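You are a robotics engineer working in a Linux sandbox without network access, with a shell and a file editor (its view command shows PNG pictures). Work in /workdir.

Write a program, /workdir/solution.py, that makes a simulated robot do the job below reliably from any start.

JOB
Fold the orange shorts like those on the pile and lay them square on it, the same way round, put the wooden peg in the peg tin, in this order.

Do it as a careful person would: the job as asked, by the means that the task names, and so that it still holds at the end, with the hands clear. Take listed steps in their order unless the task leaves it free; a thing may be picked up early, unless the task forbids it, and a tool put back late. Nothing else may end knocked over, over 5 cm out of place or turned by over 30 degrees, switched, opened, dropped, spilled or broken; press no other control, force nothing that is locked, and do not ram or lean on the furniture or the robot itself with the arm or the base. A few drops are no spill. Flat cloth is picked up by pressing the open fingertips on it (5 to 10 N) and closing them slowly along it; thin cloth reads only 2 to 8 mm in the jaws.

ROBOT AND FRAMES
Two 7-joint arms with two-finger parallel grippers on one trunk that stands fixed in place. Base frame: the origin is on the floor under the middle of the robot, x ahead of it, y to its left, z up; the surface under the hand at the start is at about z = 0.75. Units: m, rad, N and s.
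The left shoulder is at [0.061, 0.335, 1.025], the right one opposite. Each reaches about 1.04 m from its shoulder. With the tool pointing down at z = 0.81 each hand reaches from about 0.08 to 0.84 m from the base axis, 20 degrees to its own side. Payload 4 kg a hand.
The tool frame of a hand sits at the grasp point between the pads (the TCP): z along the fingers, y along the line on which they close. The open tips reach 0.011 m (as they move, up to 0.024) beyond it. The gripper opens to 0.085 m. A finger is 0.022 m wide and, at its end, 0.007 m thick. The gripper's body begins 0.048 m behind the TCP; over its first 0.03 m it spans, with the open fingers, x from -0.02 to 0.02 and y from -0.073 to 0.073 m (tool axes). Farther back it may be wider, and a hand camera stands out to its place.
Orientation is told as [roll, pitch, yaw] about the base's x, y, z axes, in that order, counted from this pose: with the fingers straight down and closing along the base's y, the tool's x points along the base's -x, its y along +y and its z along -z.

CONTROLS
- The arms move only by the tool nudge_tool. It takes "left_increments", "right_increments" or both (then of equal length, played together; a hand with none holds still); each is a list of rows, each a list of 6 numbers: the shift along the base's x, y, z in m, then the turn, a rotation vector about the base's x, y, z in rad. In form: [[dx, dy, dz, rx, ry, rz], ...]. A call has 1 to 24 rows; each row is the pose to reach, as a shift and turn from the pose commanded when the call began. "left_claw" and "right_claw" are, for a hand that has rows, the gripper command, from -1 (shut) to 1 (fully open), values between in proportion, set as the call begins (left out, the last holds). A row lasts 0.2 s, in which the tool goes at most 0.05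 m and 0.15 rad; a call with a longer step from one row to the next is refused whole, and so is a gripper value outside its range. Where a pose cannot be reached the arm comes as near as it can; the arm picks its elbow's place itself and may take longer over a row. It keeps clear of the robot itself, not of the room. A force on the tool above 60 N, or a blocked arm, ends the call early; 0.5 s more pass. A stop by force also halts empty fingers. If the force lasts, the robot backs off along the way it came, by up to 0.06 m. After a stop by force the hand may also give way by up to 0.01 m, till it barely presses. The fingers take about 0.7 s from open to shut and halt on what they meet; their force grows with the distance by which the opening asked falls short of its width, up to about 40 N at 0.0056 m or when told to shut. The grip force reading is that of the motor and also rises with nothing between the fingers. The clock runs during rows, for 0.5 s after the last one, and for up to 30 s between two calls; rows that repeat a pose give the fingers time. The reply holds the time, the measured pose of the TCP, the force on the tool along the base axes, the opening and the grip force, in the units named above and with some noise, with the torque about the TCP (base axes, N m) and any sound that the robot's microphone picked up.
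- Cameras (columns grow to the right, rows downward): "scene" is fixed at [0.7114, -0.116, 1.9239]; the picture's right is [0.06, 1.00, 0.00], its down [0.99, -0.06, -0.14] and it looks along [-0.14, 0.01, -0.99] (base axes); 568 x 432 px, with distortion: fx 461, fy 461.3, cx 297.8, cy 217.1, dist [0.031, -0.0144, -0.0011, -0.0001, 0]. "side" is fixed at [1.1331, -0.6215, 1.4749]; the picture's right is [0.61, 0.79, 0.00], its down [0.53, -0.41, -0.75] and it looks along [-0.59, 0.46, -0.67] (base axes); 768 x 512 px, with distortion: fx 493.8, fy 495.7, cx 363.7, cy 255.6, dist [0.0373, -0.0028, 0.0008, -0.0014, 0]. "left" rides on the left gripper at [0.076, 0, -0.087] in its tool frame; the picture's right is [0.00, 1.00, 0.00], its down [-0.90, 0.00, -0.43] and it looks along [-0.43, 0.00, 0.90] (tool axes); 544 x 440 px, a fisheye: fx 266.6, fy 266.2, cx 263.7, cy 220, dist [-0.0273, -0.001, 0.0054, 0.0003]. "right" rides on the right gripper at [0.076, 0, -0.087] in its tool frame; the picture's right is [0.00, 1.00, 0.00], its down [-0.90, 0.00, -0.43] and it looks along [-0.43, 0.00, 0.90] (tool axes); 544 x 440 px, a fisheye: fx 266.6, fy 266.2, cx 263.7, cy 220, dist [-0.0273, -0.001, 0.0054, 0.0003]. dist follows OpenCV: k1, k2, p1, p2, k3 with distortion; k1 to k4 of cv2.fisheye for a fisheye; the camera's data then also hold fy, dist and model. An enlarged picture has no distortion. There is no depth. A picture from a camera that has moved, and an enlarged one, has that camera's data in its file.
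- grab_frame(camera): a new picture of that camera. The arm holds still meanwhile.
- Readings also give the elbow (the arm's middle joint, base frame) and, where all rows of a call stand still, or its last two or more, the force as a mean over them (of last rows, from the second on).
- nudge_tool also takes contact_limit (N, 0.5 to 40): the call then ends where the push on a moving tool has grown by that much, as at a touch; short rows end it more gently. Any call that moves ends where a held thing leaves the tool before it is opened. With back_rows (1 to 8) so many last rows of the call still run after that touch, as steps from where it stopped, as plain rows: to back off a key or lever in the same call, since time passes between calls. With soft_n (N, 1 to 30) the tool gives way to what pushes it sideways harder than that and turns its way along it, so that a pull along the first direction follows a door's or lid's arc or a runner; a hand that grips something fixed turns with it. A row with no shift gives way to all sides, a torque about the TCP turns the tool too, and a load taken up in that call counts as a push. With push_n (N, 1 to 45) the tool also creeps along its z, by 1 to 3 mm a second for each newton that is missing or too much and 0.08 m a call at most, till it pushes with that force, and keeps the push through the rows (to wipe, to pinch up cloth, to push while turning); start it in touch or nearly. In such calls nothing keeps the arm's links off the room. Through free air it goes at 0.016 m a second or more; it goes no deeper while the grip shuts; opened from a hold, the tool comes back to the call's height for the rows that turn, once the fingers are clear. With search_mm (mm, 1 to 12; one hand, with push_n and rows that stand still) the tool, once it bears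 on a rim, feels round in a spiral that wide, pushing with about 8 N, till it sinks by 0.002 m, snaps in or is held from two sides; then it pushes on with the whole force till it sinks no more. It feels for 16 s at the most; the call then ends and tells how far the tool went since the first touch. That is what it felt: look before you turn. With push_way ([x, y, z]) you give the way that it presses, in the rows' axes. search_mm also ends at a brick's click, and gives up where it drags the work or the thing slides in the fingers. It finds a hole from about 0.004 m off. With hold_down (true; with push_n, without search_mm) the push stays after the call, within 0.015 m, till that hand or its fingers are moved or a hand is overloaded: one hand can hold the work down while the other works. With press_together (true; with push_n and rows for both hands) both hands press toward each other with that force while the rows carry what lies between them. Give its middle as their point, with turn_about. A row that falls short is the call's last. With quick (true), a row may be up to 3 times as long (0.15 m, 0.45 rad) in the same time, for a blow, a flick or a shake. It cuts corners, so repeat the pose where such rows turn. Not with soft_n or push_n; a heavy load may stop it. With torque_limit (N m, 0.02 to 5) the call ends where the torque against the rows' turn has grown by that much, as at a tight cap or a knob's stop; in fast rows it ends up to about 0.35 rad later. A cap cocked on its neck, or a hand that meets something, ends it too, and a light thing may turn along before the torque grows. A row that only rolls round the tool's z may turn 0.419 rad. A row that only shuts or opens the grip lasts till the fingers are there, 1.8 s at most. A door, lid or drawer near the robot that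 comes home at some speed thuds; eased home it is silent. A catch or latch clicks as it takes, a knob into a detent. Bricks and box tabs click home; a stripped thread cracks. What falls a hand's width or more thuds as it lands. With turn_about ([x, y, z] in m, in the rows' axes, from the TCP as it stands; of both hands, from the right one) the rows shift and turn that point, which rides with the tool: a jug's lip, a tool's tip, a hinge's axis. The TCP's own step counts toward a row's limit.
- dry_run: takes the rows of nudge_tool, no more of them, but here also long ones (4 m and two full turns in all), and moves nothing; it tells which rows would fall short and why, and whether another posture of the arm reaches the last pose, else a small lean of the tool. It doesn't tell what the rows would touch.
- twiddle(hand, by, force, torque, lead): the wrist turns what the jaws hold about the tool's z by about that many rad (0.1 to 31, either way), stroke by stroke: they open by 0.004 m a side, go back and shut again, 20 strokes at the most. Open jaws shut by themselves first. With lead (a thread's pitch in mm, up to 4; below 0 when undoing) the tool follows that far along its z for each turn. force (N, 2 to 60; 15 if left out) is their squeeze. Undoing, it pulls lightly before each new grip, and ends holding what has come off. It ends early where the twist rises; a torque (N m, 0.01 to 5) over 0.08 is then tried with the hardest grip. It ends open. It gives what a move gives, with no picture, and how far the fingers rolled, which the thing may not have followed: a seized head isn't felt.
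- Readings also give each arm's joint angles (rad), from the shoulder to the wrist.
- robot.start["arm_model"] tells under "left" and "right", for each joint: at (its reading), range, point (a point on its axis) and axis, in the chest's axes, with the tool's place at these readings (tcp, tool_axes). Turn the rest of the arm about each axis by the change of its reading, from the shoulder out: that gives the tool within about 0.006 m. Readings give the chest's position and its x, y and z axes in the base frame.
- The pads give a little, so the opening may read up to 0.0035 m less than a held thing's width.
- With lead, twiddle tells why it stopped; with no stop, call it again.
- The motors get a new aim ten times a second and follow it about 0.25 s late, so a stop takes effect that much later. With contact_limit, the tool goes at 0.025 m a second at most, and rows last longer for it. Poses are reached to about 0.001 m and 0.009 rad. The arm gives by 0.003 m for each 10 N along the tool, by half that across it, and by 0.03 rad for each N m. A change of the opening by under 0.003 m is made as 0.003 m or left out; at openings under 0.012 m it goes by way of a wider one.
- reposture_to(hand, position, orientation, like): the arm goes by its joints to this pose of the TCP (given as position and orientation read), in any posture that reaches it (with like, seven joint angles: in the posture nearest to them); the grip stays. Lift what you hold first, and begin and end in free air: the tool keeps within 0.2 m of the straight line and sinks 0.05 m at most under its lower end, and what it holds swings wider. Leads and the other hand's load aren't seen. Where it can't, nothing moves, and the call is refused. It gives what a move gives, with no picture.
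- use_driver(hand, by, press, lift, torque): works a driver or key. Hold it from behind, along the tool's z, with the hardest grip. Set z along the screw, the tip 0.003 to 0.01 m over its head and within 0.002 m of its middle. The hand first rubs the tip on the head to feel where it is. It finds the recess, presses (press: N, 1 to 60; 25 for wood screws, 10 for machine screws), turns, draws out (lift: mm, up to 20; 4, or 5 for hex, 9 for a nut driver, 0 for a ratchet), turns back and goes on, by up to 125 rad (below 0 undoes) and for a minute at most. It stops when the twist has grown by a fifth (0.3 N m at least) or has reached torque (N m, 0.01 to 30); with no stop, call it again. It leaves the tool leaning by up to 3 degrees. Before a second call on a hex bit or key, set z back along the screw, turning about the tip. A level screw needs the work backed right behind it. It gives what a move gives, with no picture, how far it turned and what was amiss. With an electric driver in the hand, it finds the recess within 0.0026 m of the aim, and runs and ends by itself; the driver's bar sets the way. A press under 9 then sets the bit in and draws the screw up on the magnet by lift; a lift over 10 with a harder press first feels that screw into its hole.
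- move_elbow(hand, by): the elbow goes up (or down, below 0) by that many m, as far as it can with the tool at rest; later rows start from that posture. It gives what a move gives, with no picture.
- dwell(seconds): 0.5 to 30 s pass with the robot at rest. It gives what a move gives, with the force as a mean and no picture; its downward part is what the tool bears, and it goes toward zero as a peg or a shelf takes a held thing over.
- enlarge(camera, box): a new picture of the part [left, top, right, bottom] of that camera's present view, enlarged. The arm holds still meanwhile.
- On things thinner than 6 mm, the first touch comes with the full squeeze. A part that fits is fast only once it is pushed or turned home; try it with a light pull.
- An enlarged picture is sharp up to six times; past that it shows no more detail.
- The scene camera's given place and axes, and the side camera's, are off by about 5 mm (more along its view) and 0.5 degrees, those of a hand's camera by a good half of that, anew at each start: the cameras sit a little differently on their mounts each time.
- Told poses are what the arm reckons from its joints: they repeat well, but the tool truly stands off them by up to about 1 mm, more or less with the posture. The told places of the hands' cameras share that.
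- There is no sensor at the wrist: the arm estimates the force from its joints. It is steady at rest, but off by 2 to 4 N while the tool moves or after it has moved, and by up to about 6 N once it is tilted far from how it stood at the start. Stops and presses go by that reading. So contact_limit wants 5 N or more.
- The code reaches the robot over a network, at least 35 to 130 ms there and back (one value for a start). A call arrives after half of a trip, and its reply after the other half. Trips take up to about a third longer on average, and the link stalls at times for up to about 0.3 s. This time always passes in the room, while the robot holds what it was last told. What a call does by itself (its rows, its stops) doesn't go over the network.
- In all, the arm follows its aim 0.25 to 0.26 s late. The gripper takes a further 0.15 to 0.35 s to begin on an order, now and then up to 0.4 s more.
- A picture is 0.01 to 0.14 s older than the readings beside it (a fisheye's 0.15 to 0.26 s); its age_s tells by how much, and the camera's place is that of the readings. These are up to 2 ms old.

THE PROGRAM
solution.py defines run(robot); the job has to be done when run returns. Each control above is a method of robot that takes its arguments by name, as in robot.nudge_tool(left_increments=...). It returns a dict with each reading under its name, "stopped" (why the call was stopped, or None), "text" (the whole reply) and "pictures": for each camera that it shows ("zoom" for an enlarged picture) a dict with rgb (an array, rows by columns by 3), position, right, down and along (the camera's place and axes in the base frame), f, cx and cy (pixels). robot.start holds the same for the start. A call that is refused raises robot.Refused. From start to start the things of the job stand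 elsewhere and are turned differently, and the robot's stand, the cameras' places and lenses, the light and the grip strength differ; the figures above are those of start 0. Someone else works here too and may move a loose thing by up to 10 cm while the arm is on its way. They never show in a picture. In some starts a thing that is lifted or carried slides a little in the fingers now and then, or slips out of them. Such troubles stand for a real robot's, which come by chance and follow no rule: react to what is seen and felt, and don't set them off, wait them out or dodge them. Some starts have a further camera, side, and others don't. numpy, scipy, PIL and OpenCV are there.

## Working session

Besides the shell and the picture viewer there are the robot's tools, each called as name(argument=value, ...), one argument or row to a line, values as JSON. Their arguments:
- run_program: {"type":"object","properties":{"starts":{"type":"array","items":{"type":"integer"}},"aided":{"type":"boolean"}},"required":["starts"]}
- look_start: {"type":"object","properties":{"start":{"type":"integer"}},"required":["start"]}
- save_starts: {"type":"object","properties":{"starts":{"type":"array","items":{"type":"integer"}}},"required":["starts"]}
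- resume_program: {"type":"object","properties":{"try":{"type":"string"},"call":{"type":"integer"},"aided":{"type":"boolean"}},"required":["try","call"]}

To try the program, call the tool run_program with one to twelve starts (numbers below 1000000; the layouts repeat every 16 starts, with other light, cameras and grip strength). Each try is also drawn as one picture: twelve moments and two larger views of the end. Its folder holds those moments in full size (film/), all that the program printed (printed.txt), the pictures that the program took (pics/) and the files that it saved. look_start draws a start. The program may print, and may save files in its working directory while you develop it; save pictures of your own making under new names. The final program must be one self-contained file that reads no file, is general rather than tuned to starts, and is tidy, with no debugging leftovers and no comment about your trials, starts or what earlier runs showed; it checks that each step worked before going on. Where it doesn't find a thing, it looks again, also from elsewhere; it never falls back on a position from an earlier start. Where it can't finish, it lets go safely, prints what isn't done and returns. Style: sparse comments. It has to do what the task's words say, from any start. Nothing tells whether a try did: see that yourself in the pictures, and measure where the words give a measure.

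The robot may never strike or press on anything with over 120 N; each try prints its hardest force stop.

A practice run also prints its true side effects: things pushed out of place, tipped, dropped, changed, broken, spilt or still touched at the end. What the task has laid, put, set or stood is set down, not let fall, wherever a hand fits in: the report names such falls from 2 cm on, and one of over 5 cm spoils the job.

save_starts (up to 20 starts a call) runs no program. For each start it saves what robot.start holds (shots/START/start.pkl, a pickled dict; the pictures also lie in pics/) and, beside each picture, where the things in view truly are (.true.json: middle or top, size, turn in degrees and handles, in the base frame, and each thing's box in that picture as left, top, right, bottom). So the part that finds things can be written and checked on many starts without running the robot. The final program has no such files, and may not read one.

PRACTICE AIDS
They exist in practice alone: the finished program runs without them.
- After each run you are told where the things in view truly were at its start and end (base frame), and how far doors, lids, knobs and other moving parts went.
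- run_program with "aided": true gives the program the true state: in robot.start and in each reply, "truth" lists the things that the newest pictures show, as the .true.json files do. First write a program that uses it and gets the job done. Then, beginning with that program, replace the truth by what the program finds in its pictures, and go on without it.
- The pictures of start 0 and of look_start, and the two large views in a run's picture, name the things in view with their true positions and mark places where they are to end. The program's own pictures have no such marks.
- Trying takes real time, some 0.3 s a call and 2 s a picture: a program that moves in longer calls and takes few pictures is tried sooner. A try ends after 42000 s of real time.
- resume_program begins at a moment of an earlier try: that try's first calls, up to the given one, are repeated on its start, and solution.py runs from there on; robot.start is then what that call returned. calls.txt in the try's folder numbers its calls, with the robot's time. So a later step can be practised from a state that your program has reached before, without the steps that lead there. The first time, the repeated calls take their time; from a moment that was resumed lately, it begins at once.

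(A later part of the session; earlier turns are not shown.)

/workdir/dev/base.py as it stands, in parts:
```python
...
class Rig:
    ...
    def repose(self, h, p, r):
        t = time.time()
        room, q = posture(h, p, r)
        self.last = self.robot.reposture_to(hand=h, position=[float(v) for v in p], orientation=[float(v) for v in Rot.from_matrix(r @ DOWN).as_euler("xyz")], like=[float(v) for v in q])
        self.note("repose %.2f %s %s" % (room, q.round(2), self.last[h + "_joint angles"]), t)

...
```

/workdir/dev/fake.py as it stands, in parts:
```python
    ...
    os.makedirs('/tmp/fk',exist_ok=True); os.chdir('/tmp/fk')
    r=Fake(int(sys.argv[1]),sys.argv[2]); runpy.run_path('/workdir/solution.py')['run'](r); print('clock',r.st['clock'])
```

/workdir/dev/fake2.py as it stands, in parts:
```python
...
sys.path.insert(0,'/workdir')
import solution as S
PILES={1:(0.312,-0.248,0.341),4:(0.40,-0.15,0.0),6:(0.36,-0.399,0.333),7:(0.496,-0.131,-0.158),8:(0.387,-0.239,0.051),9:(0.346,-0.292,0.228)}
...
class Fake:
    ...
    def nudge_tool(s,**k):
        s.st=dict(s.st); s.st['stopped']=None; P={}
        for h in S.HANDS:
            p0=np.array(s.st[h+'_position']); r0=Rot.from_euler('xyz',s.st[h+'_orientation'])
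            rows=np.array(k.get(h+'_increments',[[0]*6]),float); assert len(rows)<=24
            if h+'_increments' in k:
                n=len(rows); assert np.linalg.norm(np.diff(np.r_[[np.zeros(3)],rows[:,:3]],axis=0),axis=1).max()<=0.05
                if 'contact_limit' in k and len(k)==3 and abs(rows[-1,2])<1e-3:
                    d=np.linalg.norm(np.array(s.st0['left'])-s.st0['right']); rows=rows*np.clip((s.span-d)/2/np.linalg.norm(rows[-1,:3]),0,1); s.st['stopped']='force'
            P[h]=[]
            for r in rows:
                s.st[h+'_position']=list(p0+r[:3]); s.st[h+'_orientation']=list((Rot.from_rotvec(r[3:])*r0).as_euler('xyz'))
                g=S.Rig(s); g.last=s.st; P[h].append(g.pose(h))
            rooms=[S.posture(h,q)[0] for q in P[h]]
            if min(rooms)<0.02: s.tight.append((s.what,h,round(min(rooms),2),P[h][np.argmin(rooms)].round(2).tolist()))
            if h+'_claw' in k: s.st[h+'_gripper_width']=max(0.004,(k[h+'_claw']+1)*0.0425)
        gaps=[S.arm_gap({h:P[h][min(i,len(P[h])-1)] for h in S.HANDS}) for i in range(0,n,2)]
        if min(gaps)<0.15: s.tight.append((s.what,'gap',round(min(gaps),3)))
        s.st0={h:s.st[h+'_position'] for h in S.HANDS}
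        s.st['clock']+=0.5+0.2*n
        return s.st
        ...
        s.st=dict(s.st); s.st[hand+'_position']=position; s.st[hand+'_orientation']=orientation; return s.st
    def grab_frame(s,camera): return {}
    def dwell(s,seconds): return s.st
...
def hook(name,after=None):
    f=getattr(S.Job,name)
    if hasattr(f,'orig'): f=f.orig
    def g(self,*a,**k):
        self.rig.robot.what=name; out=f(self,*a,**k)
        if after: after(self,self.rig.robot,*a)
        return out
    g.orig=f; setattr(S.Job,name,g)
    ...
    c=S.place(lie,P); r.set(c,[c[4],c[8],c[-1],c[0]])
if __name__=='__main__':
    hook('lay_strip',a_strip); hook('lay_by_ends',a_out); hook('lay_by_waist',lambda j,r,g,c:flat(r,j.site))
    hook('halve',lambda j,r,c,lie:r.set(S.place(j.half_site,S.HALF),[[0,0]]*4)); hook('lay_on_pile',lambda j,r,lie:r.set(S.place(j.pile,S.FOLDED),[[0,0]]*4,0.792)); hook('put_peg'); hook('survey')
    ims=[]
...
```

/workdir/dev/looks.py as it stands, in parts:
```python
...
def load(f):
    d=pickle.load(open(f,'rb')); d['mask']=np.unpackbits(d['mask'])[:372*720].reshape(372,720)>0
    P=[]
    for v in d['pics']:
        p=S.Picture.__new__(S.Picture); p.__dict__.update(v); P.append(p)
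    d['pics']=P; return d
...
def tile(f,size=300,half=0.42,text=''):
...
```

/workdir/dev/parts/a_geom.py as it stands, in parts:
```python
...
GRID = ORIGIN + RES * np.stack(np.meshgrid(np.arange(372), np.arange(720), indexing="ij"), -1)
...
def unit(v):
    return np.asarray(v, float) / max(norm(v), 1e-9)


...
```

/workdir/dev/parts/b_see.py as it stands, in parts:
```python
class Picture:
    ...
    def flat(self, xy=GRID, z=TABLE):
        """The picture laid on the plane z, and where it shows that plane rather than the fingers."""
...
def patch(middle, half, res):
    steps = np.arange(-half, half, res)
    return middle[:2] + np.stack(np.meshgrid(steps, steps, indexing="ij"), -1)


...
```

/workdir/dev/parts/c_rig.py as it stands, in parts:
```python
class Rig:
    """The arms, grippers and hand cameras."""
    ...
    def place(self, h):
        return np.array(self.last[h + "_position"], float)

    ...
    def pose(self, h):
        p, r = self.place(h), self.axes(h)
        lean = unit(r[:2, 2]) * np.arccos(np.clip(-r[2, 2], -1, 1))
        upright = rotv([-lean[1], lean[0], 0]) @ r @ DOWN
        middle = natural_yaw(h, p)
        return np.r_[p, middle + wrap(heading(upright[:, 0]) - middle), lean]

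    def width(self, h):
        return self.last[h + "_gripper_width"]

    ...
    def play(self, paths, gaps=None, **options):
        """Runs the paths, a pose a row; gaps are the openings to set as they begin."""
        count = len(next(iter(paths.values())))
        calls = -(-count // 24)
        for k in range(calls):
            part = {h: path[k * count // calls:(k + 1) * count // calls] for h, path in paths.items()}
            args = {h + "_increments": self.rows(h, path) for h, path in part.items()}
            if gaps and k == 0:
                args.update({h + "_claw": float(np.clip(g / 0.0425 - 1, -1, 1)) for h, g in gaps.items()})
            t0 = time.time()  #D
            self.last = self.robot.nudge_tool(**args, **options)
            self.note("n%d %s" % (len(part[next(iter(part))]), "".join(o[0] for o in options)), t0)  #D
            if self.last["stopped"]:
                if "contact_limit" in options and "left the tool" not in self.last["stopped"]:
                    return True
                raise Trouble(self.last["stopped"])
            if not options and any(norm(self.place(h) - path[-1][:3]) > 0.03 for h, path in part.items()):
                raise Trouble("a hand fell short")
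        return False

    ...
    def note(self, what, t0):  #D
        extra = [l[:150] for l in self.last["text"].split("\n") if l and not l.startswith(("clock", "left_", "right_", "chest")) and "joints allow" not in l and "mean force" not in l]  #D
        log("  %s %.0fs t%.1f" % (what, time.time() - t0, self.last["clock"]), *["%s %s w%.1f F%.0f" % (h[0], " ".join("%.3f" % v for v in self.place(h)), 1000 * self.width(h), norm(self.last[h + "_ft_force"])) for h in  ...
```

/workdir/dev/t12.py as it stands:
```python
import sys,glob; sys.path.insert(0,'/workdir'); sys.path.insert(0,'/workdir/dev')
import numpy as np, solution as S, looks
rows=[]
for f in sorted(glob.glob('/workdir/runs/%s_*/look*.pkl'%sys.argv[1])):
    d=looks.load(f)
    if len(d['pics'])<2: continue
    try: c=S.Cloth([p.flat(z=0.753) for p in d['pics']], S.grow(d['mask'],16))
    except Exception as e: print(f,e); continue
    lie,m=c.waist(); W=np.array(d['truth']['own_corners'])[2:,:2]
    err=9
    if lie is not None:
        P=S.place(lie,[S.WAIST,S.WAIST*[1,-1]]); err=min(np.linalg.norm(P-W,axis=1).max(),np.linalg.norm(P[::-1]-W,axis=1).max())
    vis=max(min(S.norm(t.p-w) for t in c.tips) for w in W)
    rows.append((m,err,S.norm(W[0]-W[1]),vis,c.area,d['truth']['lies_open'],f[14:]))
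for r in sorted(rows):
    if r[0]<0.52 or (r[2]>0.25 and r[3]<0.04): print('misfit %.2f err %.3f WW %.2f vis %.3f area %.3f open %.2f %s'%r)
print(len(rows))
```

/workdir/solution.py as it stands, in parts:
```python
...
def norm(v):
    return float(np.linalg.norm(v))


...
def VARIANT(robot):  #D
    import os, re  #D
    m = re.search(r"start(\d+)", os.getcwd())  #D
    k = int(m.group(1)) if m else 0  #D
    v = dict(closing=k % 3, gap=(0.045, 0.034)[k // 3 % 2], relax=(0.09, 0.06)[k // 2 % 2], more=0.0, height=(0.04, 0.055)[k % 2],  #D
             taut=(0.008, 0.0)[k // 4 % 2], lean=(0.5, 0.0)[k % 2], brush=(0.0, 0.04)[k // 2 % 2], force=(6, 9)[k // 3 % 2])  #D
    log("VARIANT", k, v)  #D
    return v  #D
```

```bash
cd /workdir; for s in 0 4 5 6 7 8 9; do echo == $s; grep -h "VARIANT\|OPEN\|INSEAM\|HELD\|HALF\|ACT halve\|ACT ridge\| pile " runs/012_start$s/log.txt | cut -c1-220; done
```

```text
== 0
VARIANT 0 {'closing': 0, 'gap': 0.045, 'relax': 0.09, 'more': 0.0, 'height': 0.04, 'taut': 0.008, 'lean': 0.5, 'brush': 0.0, 'force': 6}
OPEN [ 0.31790042 -0.01800912 -0.00790161] 0.19 off [ 0.008 -0.003 -0.008]
INSEAM [0.305 0.   ] bite 0.020 notch 0.024
INSEAM [0.305 0.   ] bite 0.020 notch 0.024
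ACT halve gap 0.198 [ 0.34 -0.02  0.77  3.13  0.3  -0.  ] [ 0.62 -0.02  0.76  3.13  0.   -0.  ]
OPEN [ 0.310702   -0.01314718 -0.0203122 ] 0.2 off [ 0.001  0.002 -0.02 ]
INSEAM [ 0.31  -0.003] bite 0.019 notch 0.024
INSEAM [ 0.31  -0.003] bite 0.019 notch 0.024
ACT halve gap 0.206 [ 0.33 -0.01  0.77  3.12  0.3  -0.01] [ 0.62 -0.02  0.76  3.12  0.   -0.  ]
OPEN [ 0.32422727 -0.00423785  0.01346168] 0.29 off [0.014 0.011 0.013]
INSEAM [0.375 0.087] bite 0.019 notch -0.046
INSEAM [0.375 0.087] bite 0.019 notch -0.046
ACT halve gap 0.198 [ 0.34 -0.    0.77  3.16  0.6   0.01] [0.7  0.09 0.77 3.16 0.3  0.  ]
HELD {'left': 0.0053, 'right': 0.0067}
HALF [ 0.679  0.287 -2.048] 0.55 off [0.064 0.027 0.047]
ACT ridge gap 0.200 [ 0.58  0.03  0.78  2.66  0.36 -0.18] [ 0.78 -0.07  0.78  2.66  0.27 -0.14]
HELD {'left': 0.0064, 'right': 0.0039}
LOOK 11 pile [0.015 0.01  0.094] 0.4 {'name': 'orange walking shorts', 'centre': [0.496, -0.44, 0.794], 'corners': [[0.673, -0.471, 0.784], [0.595, -0.29, 0.778], [0.382, -0.318, 0.809], [0.417, -0.642, 0.762]], 'top_z':
PEG HELD 0.0151
== 4
VARIANT 4 {'closing': 1, 'gap': 0.034, 'relax': 0.09, 'more': 0.0, 'height': 0.04, 'taut': 0.0, 'lean': 0.5, 'brush': 0.0, 'force': 9}
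OPEN [0.32550372 0.11745451 0.0216081 ] 0.22 off [ 0.016 -0.018  0.022]
INSEAM [ 0.375 -0.09 ] bite 0.018 notch -0.004
INSEAM [ 0.375 -0.09 ] bite 0.018 notch -0.004
ACT halve gap 0.224 [0.35 0.12 0.77 3.16 0.   0.  ] [0.7  0.04 0.77 3.16 0.2  0.  ]
HELD {'left': 0.0035, 'right': 0.0073}
HALF [ 0.732  0.45  -2.481] 0.58 off [ 0.087  0.01  -0.125]
PEG HELD 0.015
== 5
VARIANT 5 {'closing': 2, 'gap': 0.034, 'relax': 0.09, 'more': 0.0, 'height': 0.055, 'taut': 0.0, 'lean': 0.0, 'brush': 0.0, 'force': 9}
OPEN [ 0.34361135  0.10610113 -0.00198781] 0.15 off [ 0.034 -0.014 -0.002]
INSEAM [ 0.43  -0.084] bite 0.019 notch -0.006
INSEAM [ 0.43  -0.084] bite 0.019 notch -0.006
ACT halve gap 0.215 [ 0.36  0.11  0.77  3.14  0.   -0.  ] [ 0.77  0.02  0.77  3.14  0.4  -0.  ]
HELD {'left': 0.0084, 'right': 0.0072}
HALF [ 0.545  0.395 -2.067] 0.63 off [ 0.035 -0.015  0.027]
ACT ridge gap 0.218 [ 0.44  0.14  0.78  2.64  0.09 -0.05] [ 0.64  0.04  0.78  2.64  0.   -0.  ]
HELD {'left': 0.0076, 'right': 0.004}
LOOK 8 pile [ 0.057  0.012 -0.187] 0.53 {'name': 'orange walking shorts', 'centre': [0.453, -0.297, 0.795], 'corners': [[0.643, -0.315, 0.764], [0.534, -0.131, 0.765], [0.306, -0.194, 0.806], [0.423, -0.536, 0.823]], 'to
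PEG HELD 0.0149
== 6
VARIANT 6 {'closing': 0, 'gap': 0.045, 'relax': 0.06, 'more': 0.0, 'height': 0.04, 'taut': 0.0, 'lean': 0.5, 'brush': 0.04, 'force': 6}
OPEN [ 0.42727646 -0.09018083  0.07404137] 0.11 off [ 0.012 -0.    -0.013]
INSEAM [0.33  0.003] bite 0.018 notch 0.025
INSEAM [0.33  0.003] bite 0.018 notch 0.025
ACT halve gap 0.187 [ 0.43 -0.09  0.77  3.22  0.9   0.07] [ 0.76 -0.06  0.77  3.22  0.2   0.01]
HELD {'left': 0.0056, 'right': 0.004}
HALF [ 0.701  0.272 -2.246] 0.12 off [ 0.041 -0.003  0.023]
ACT ridge gap 0.213 [ 0.55  0.04  0.78  2.47  0.08 -0.06] [ 0.73 -0.1   0.78  2.47  0.   -0.  ]
HELD {'left': 0.0072, 'right': 0.0072}
PEG HELD 0.0152
== 7
VARIANT 7 {'closing': 1, 'gap': 0.045, 'relax': 0.06, 'more': 0.0, 'height': 0.055, 'taut': 0.0, 'lean': 0.0, 'brush': 0.04, 'force': 6}
OPEN [4.40174963e-01 1.20895053e-01 1.30713919e-04] 0.56 off [ 0.07   0.061 -0.087]
OPEN [0.37369913 0.06031444 0.07365608] 0.22 off [ 0.004  0.    -0.014]
INSEAM [ 0.43  -0.081] bite 0.018 notch -0.013
INSEAM [ 0.43  -0.081] bite 0.018 notch -0.013
ACT halve gap 0.211 [0.39 0.06 0.77 3.22 0.2  0.01] [0.81 0.01 0.77 3.22 0.4  0.03]
HELD {'left': 0.0045, 'right': 0.0083}
HALF [ 0.685  0.451 -2.198] 0.6 off [0.04  0.011 0.159]
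PEG HELD 0.0157
== 8
VARIANT 8 {'closing': 2, 'gap': 0.045, 'relax': 0.09, 'more': 0.0, 'height': 0.04, 'taut': 0.008, 'lean': 0.5, 'brush': 0.0, 'force': 6}
OPEN [ 0.43059077  0.11034441 -0.17665188] 0.14 off [ 0.031 -0.01  -0.002]
INSEAM [ 0.38 -0.09] bite 0.019 notch -0.011
INSEAM [ 0.38 -0.09] bite 0.019 notch -0.011
ACT halve gap 0.225 [ 0.45  0.11  0.77  2.96  0.   -0.  ] [ 0.79 -0.05  0.77  2.96  0.3  -0.05]
HELD {'left': 0.0079, 'right': 0.0047}
HALF [ 0.589  0.33  -2.066] 0.6 off [ 0.064 -0.02   0.029]
ACT ridge gap 0.204 [ 0.49  0.08  0.78  2.65  0.09 -0.05] [ 0.68 -0.03  0.78  2.65  0.   -0.  ]
HELD {'left': 0.0047, 'right': 0.0072}
LOOK 10 pile [ 0.09  -0.    -0.223] 0.53 {'name': 'orange walking shorts', 'centre': [0.585, -0.342, 0.792], 'corners': [[0.79, -0.329, 0.757], [0.641, -0.172, 0.757], [0.419, -0.273, 0.818], [0.564, -0.56, 0.768]], 'top
PEG HELD 0.0151
== 9
VARIANT 9 {'closing': 0, 'gap': 0.034, 'relax': 0.09, 'more': 0.0, 'height': 0.055, 'taut': 0.008, 'lean': 0.0, 'brush': 0.0, 'force': 9}
OPEN [ 3.41279879e-01  5.44910351e-02 -1.61893618e-05] 0.08 off [ 0.016 -0.006 -0.   ]
INSEAM [0.32 0.  ] bite 0.018 notch 0.023
INSEAM [0.32 0.  ] bite 0.018 notch 0.023
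ACT halve gap 0.205 [ 0.36  0.05  0.77  3.14  0.3  -0.  ] [ 0.66  0.05  0.76  3.14  0.1  -0.  ]
HELD {'left': 0.0043, 'right': 0.0043}
HALF [ 0.616  0.363 -2.099] 0.16 off [ 0.031  0.013 -0.005]
ACT ridge gap 0.215 [ 0.5   0.11  0.78  2.61  0.17 -0.1 ] [ 0.69  0.    0.78  2.61  0.09 -0.05]
HELD {'left': 0.0084, 'right': 0.0064}
PEG HELD 0.0148
```

```bash
cd /workdir; grep -B4 -h "fell short" runs/012_start0/log.txt | cut -c1-330; cat > dev/big.py <<'E'
import sys; sys.path.insert(0,'/workdir'); sys.path.insert(0,'/workdir/dev')
import numpy as np,cv2,looks
size,half,cols=int(sys.argv[1]),float(sys.argv[2]),int(sys.argv[3]); ims=[]
for a in sys.argv[4:]:
    r,s,k=a.split('.'); ims.append(looks.tile(f'/workdir/runs/{r}_start{s}/look{int(k):02d}.pkl',size,half,a))
ims+=[ims[0]*0]*(-len(ims)%cols); cv2.imwrite('/tmp/s.png',np.vstack([np.hstack(ims[i:i+cols]) for i in range(0,len(ims),cols)]))
E
python3 dev/big.py 480 0.36 3 012.6.5 012.6.6 012.6.7 012.9.5 012.9.6 012.9.7 012.0.5 012.0.10 012.0.11; ls runs/012_start9 runs/012_start9/pics | head -50; head -5 runs/012_start9/calls.txt
```

```text
INSEAM [0.305 0.   ] bite 0.020 notch 0.024
INSEAM [0.305 0.   ] bite 0.020 notch 0.024
ACT halve gap 0.198 [ 0.34 -0.02  0.77  3.13  0.3  -0.  ] [ 0.62 -0.02  0.76  3.13  0.   -0.  ]
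  n14  6s t160.3 l 0.350 0.022 0.955 w40.0 F2 r 0.594 -0.044 0.921 w80.4 F1 left hand out of reach, approached as far as the arm can: row 10 (row 10: the arm would meet the other arm; short by 0.031 m and 0.0 rad)
TROUBLE a hand fell short
--
INSEAM [ 0.31  -0.003] bite 0.019 notch 0.024
INSEAM [ 0.31  -0.003] bite 0.019 notch 0.024
ACT halve gap 0.206 [ 0.33 -0.01  0.77  3.12  0.3  -0.01] [ 0.62 -0.02  0.76  3.12  0.   -0.  ]
  n14  4s t205.3 l 0.349 0.040 0.991 w40.0 F3 r 0.579 -0.057 0.957 w80.1 F1 left hand out of reach, approached as far as the arm can: row 9 (row 9: the arm would meet the other arm; short by 0.03 m and 0.0 rad)
TROUBLE a hand fell short
runs/012_start9:
calls.txt
film
film.png
log.txt
look01.pkl
look02.pkl
look03.pkl
look04.pkl
look05.pkl
look06.pkl
look07.pkl
look08.pkl
look09.pkl
look10.pkl
look11.pkl
pics
printed.txt
solution.py

runs/012_start9/pics:
000_left.json
000_left.png
000_right.json
000_right.png
000_scene.json
000_scene.png
000_side.json
000_side.png
006_zoom.json
006_zoom.png
007_zoom.json
007_zoom.png
008_zoom.json
008_zoom.png
009_zoom.json
009_zoom.png
011_zoom.json
011_zoom.png
014_zoom.json
014_zoom.png
015_zoom.json
015_zoom.png
016_zoom.json
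016_zoom.png
017_zoom.json
017_zoom.png
031_zoom.json
031_zoom.png
032_zoom.json
1 8.7 s reposture_to
2 15.1 s reposture_to
3 17.2 s nudge_tool
4 17.2 s enlarge
5 17.3 s enlarge
```

View /tmp/s.png

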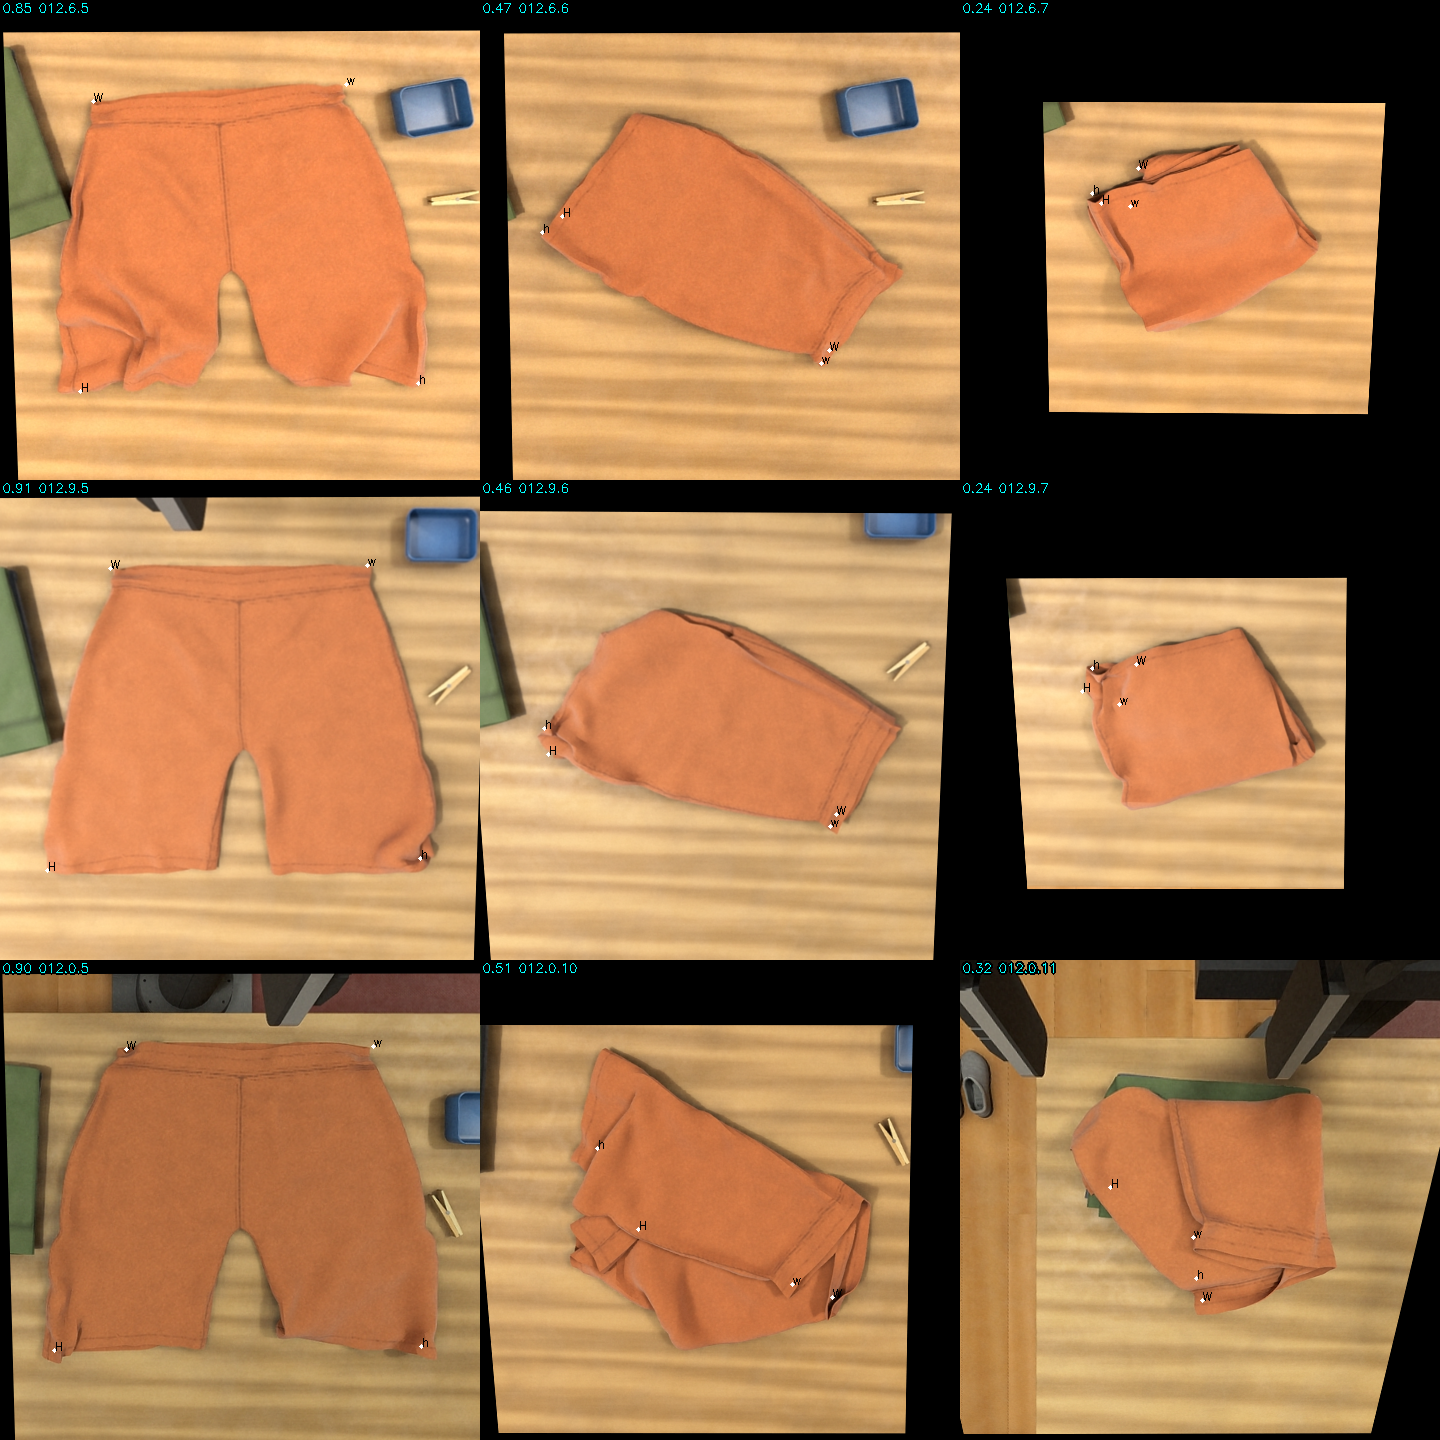

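```bash
cd /workdir; grep -h " pile " runs/012_start0/log.txt; cat > dev/crop.py <<'E'
import sys; sys.path.insert(0,'/workdir'); sys.path.insert(0,'/workdir/dev')
import numpy as np,cv2,looks,solution as S
size,half,cols=int(sys.argv[1]),float(sys.argv[2]),int(sys.argv[3]); ims=[]
for a in sys.argv[4:]:
    r,s,k,w=a.split('.'); d=looks.load(f'/workdir/runs/{r}_start{s}/look{int(k):02d}.pkl')
    for ch in w:
        c=np.array(d['truth']['own_corners']['HhwW'.index(ch)][:2]); m=S.GRID[d['mask']].mean(0); c=c+S.unit(m-c)*half*0.5
        p=d['pics'][0 if c[1]>0 or len(d['pics'])<2 else 1]; im=np.ascontiguousarray(p.flat(S.patch(c,half,2*half/size)[:size,:size],0.753)[0][...,::-1])
        cv2.putText(im,f'{s}.{k}{ch}',(2,12),0,0.42,(0,0,0),1); ims.append(im)
ims+=[ims[0]*0]*(-len(ims)%cols); cv2.imwrite('/tmp/s.png',np.vstack([np.hstack(ims[i:i+cols]) for i in range(0,len(ims),cols)]))
E
python3 dev/crop.py 200 0.1 8 012.0.4.Hh 012.0.5.Hh 012.0.7.Hh 012.0.9.Hh 012.5.5.Hh 012.5.6.Hh 012.9.4.Hh 012.9.5.Hh 012.6.4.Hh 012.6.5.Hh 012.8.7.Hh 012.8.8.Hh 012.0.5.Ww 012.5.6.Ww 012.9.5.Ww 012.6.5.Ww; cp /tmp/s.png /tmp/s1.png; python3 dev/big.py 400 0.38 4 012.10.3 012.10.4 012.10.5 012.10.6 012.2.3 012.2.4 012.2.5 012.2.7 012.1.7 012.1.8 012.4.4 012.4.5
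```

```text
LOOK 11 pile [0.015 0.01  0.094] 0.4 {'name': 'orange walking shorts', 'centre': [0.496, -0.44, 0.794], 'corners': [[0.673, -0.471, 0.784], [0.595, -0.29, 0.778], [0.382, -0.318, 0.809], [0.417, -0.642, 0.762]], 'top_z': 0.829, 'own_corners': [[0.5, -0.602, 0.793], [0.636, -0.473, 0.762], [0.575, -0.478, 0.822], [0.669, -0.464, 0.782]], 'lies_open': 0.32, 'neck': [0.582, -0.323, 0.802]}
```

View /tmp/s1.png

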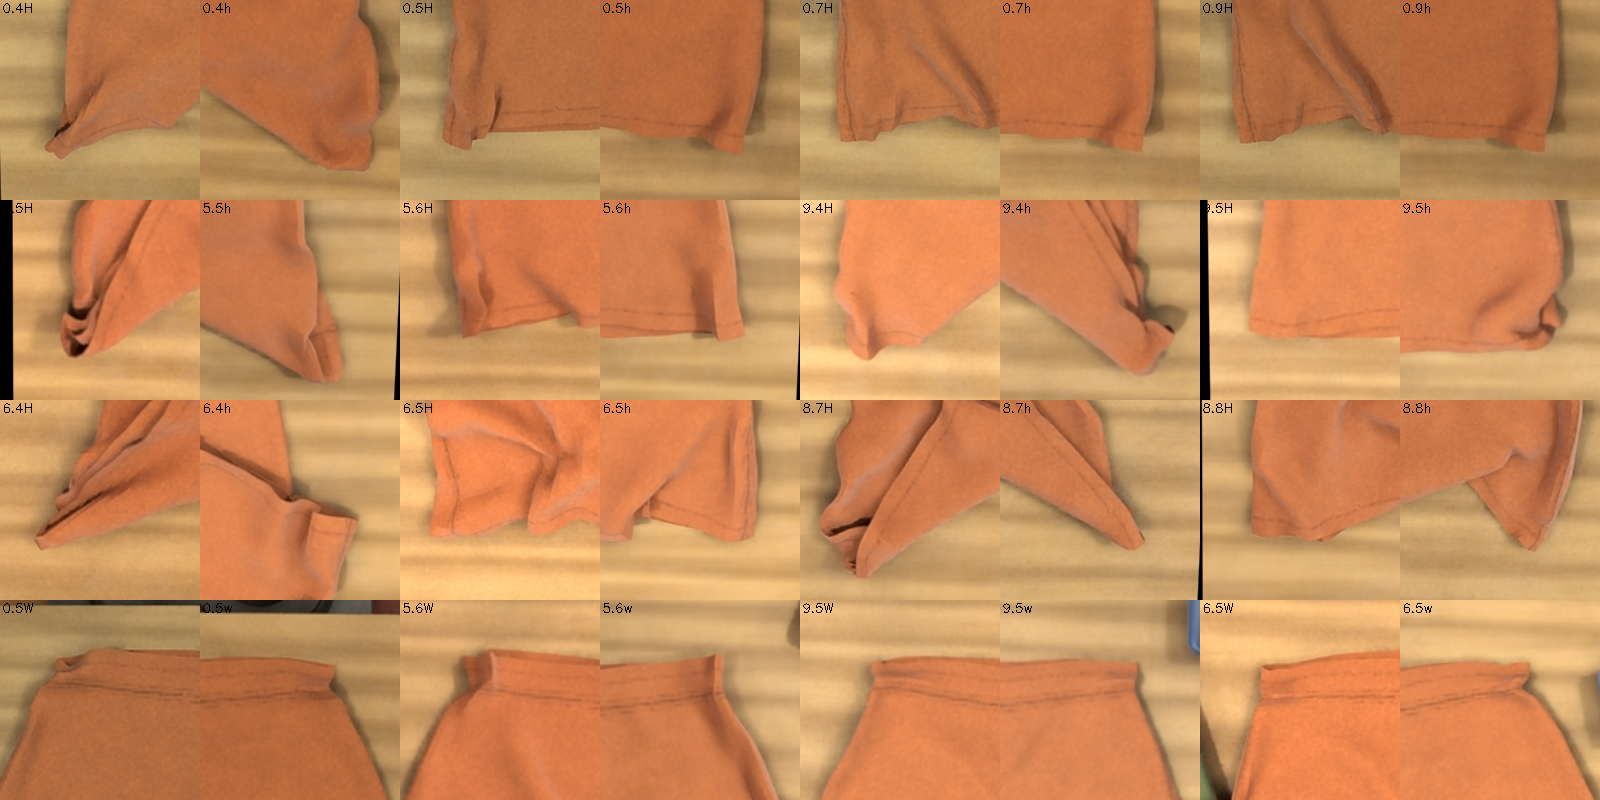

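View /tmp/s.png

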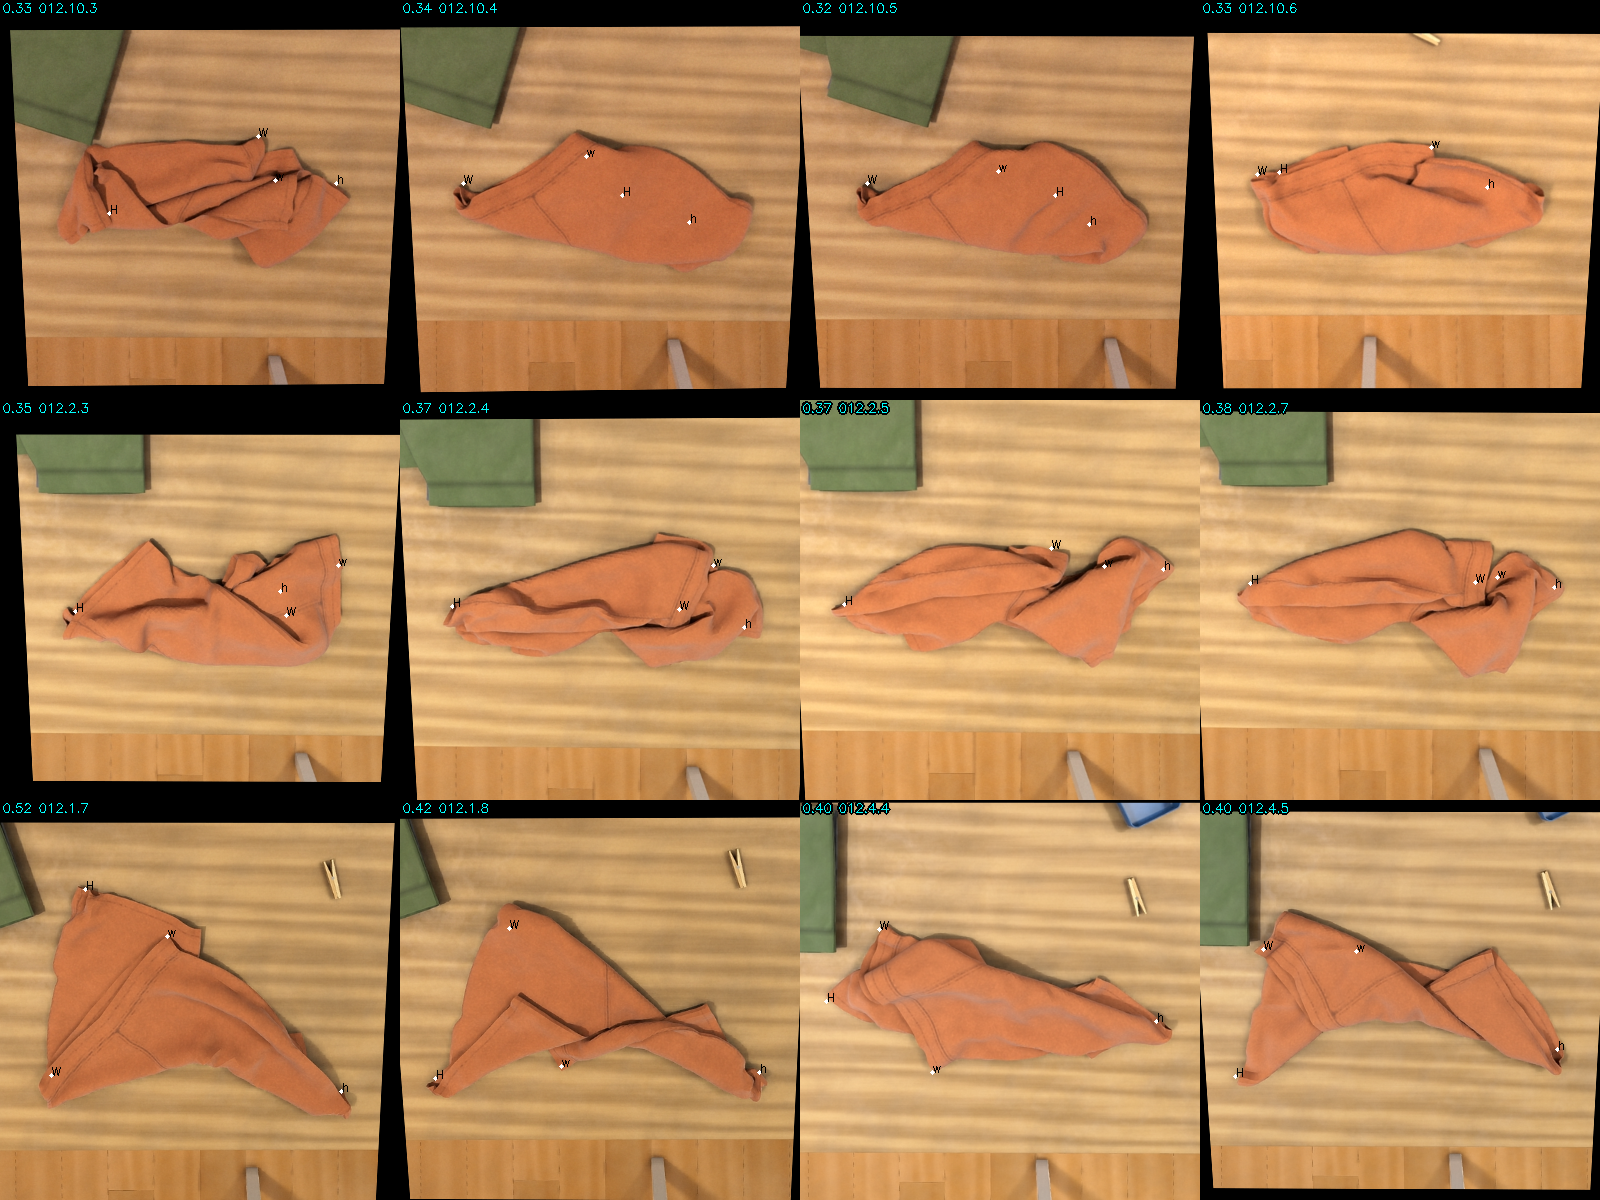

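```bash
cd /workdir; cat > dev/build.py <<'E'
import sys,re,glob
src=''.join(open(f).read() for f in sorted(glob.glob('/workdir/dev/parts/*.py')))
open('/workdir/dev/sol.py','w').write(src)
if 'final' in sys.argv:
    src=''.join(l for l in src.splitlines(True) if not l.rstrip().endswith('#D'))
    src=re.sub(r'\n{4,}','\n\n\n',src).rstrip()+'\n'
if 'dry' in sys.argv:
    src="import sys\nsys.path.insert(0,'/workdir/dev')\nfrom dry import run\n"
open('/workdir/solution.py','w').write(src)
print(len(src.splitlines()),'lines')
E
sed -i 's/import solution as S/import sol as S/; s/looks,solution as S/looks,sol as S/; s/solution as S, looks/sol as S, looks/' dev/fake2.py dev/looks.py dev/crop.py dev/t12.py
sed -i "s#sys.path.insert(0,'/workdir')\$#sys.path.insert(0,'/workdir/dev')#" dev/fake2.py dev/looks.py
python3 - <<'E'
s=open('/workdir/dev/fake2.py').read()
s=s.replace("if __name__=='__main__':\n    hook(","def hooks():\n    hook(").replace("    ims=[]\n","if __name__=='__main__':\n    hooks(); ims=[]\n")
s=s.replace("        gaps=[S.arm_gap","        s.forward({h:P[h] for h in S.HANDS if h+'_increments' in k},k)\n        gaps=[S.arm_gap")
s=s.replace("    def grab_frame","    def forward(s,P,k): pass\n    def grab_frame")
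open('/workdir/dev/fake2.py','w').write(s)
f='/workdir/dev/parts/c_rig.py'; s=open(f).read()
s=s.replace('''"%s %s w%.1f F%.0f" % (h[0], " ".join("%.3f" % v for v in self.place(h)), 1000 * self.width(h), norm(self.last[h + "_ft_force"]))''','''"%s %s w%.1f F%.0f q%.1f,%.1f" % (h[0], " ".join("%.3f" % v for v in self.place(h)), 1000 * self.width(h), norm(self.last[h + "_ft_force"]), *self.last[h + "_joint angles"][:2])''')
open(f,'w').write(s)
E
cat > dev/dry.py <<'E'
import os,re,numpy as np,fake2,sol as S
def out(*a):
    with open('dry.txt','a') as f: print(*a,file=f)
class Dry(fake2.Fake):
    def show(s,tag):
        r=s.real.last; extra=[l[:170] for l in r["text"].split("\n") if 'reach' in l or 'stopped' in l]
        out(s.what[:9],tag,'t%.1f'%r['clock'],*['%s %s | %s'%(h[0],' '.join('%.2f'%v for v in s.real.pose(h)),' '.join('%.1f'%v for v in r[h+'_joint angles'])) for h in S.HANDS],*extra)
    def forward(s,P,k):
        P={h:[np.r_[q[:2],max(q[2],0.86),q[3:]] for q in p] for h,p in P.items()}
        for _ in range(3):
            a={h+'_increments':s.real.rows(h,p) for h,p in P.items()}; a.update({n:v for n,v in k.items() if n.endswith('claw')})
            s.real.last=s.real.robot.nudge_tool(**a); s.show('n%d'%len(a[next(iter(a))]))
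            if all(S.norm(s.real.place(h)-p[-1][:3])<0.02 for h,p in P.items()): break
            out('SHORT'); P={h:[p[-1]]*12 for h,p in P.items()}
    def reposture_to(s,**k):
        s.real.last=s.real.robot.reposture_to(**k); s.show('repose'); return super().reposture_to(**k)
def run(robot):
    i=int(re.search(r'start(\d+)',os.getcwd()).group(1)); fake2.hooks()
    r=Dry(i%16); r.real=S.Rig(robot); r.mirror=i%2; S.run(r)
E
python3 dev/build.py dry; python3 dev/fake2.py 0 | cut -c1-200
```

```text
3 lines
0 clock 175 cpu 4 SITE [ 0.31 -0.    0.  ] cost 0.00010 | SITE2 [ 0.6    0.26  -2.094] cost 0.00000 | strip | strip | ends | ends | waist | ACT halve gap 0.207 [0.33 0.   0.77 3.14 0.3 | ACT ridge gap
```

run_program(
  starts=[0,2,6,9],
)

```text
start 0: the program ran to its end; ended at 229 s after 88 calls; force stops 0; side effects: none; picture: runs/013_start0/film.png
truly, at the start (base frame, m): orange walking shorts middle [0.82, -0.479, 0.778], its own corners (two of the hem, then the upper outer ends) [[0.859, -0.497, 0.751], [0.842, -0.406, 0.751], [0.854, -0.391, 0.794], [0.89, -0.514, 0.76]], the middle of its top edge [0.82, -0.395, 0.801], 22% lying open; wooden peg middle [0.573, 0.29, 0.755], turned 28.0 degrees; peg tin top [0.43, 0.338, 0.754], turned 90.0 degrees; folded shorts middle [0.483, -0.472, 0.774], turned -93.0 degrees; folded shorts middle [0.463, -0.481, 0.758], turned -95.0 degrees; peg tin middle [0.43, 0.338, 0.765], turned 90.0 degrees
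truly, at the end (base frame, m): orange walking shorts middle [0.82, -0.479, 0.778], its own corners (two of the hem, then the upper outer ends) [[0.859, -0.497, 0.751], [0.842, -0.406, 0.751], [0.854, -0.391, 0.794], [0.89, -0.514, 0.76]], the middle of its top edge [0.82, -0.395, 0.801], 22% lying open; wooden peg middle [0.573, 0.29, 0.755], turned 28.0 degrees; peg tin top [0.43, 0.338, 0.754], turned 90.0 degrees; peg tin middle [0.43, 0.338, 0.765], turned 90.0 degrees; folded shorts middle [0.483, -0.472, 0.774], turned -93.0 degrees; folded shorts middle [0.463, -0.481, 0.758], turned -95.0 degrees

start 2: the program ran to its end; ended at 242 s after 100 calls; force stops 0; side effects: none; picture: runs/013_start2/film.png
truly, at the start (base frame, m): orange walking shorts middle [0.754, -0.431, 0.778], its own corners (two of the hem, then the upper outer ends) [[0.79, -0.455, 0.751], [0.785, -0.362, 0.751], [0.8, -0.349, 0.794], [0.818, -0.476, 0.76]], the middle of its top edge [0.766, -0.349, 0.801], 22% lying open; wooden peg middle [0.521, 0.345, 0.755], turned -44.0 degrees; peg tin top [0.323, 0.295, 0.754], turned -57.0 degrees; folded shorts middle [0.422, -0.451, 0.774], turned -89.0 degrees; peg tin middle [0.323, 0.295, 0.765], turned -57.0 degrees; folded shorts middle [0.404, -0.466, 0.758], turned -91.0 degrees
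truly, at the end (base frame, m): orange walking shorts middle [0.754, -0.431, 0.778], its own corners (two of the hem, then the upper outer ends) [[0.79, -0.455, 0.751], [0.785, -0.362, 0.751], [0.8, -0.349, 0.794], [0.818, -0.476, 0.76]], the middle of its top edge [0.766, -0.349, 0.801], 22% lying open; wooden peg middle [0.521, 0.345, 0.755], turned -44.0 degrees; peg tin top [0.323, 0.295, 0.754], turned -57.0 degrees; peg tin middle [0.323, 0.295, 0.765], turned -57.0 degrees; folded shorts middle [0.422, -0.451, 0.774], turned -89.0 degrees; folded shorts middle [0.404, -0.466, 0.758], turned -91.0 degrees

start 6: the program ran to its end; ended at 239 s after 87 calls; force stops 0; side effects: none; picture: runs/013_start6/film.png
truly, at the start (base frame, m): orange walking shorts middle [0.537, -0.124, 0.782], its own corners (two of the hem, then the upper outer ends) [[0.592, -0.144, 0.751], [0.575, -0.015, 0.751], [0.457, -0.003, 0.752], [0.441, -0.154, 0.753]], the middle of its top edge [0.512, -0.047, 0.752], 18% lying open; wooden peg middle [0.587, 0.269, 0.755], turned -84.0 degrees; peg tin top [0.45, 0.227, 0.754], turned -80.0 degrees; peg tin middle [0.45, 0.227, 0.765], turned -80.0 degrees
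truly, at the end (base frame, m): orange walking shorts middle [0.762, -0.302, 0.771], its own corners (two of the hem, then the upper outer ends) [[0.585, -0.238, 0.764], [0.681, -0.312, 0.807], [0.64, -0.357, 0.79], [0.602, -0.311, 0.792]], the middle of its top edge [0.654, -0.321, 0.785], 26% lying open; wooden peg middle [0.587, 0.269, 0.755], turned -84.0 degrees; peg tin top [0.45, 0.227, 0.754], turned -80.0 degrees; peg tin middle [0.45, 0.227, 0.765], turned -80.0 degrees; folded shorts middle [0.535, -0.498, 0.774], turned -71.0 degrees; folded shorts middle [0.517, -0.504, 0.758], turned -74.0 degrees

start 9: the program ran to its end; ended at 245 s after 99 calls; force stops 0; side effects: none; picture: runs/013_start9/film.png
truly, at the start (base frame, m): orange walking shorts middle [0.473, 0.003, 0.782], its own corners (two of the hem, then the upper outer ends) [[0.418, 0.024, 0.751], [0.435, -0.105, 0.751], [0.553, -0.117, 0.752], [0.569, 0.034, 0.753]], the middle of its top edge [0.498, -0.074, 0.752], 18% lying open; wooden peg middle [0.519, 0.359, 0.755], turned 131.0 degrees; peg tin top [0.301, 0.343, 0.754], turned -91.0 degrees; peg tin middle [0.301, 0.343, 0.765], turned -91.0 degrees
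truly, at the end (base frame, m): orange walking shorts middle [0.473, 0.003, 0.782], its own corners (two of the hem, then the upper outer ends) [[0.418, 0.024, 0.751], [0.435, -0.105, 0.751], [0.553, -0.117, 0.752], [0.569, 0.034, 0.753]], the middle of its top edge [0.498, -0.074, 0.752], 18% lying open; wooden peg middle [0.519, 0.359, 0.755], turned 131.0 degrees; peg tin top [0.301, 0.343, 0.754], turned -91.0 degrees; peg tin middle [0.301, 0.343, 0.765], turned -91.0 degrees; folded shorts middle [0.507, -0.411, 0.774], turned -77.0 degrees; folded shorts middle [0.493, -0.42, 0.758], turned -79.0 degrees
```

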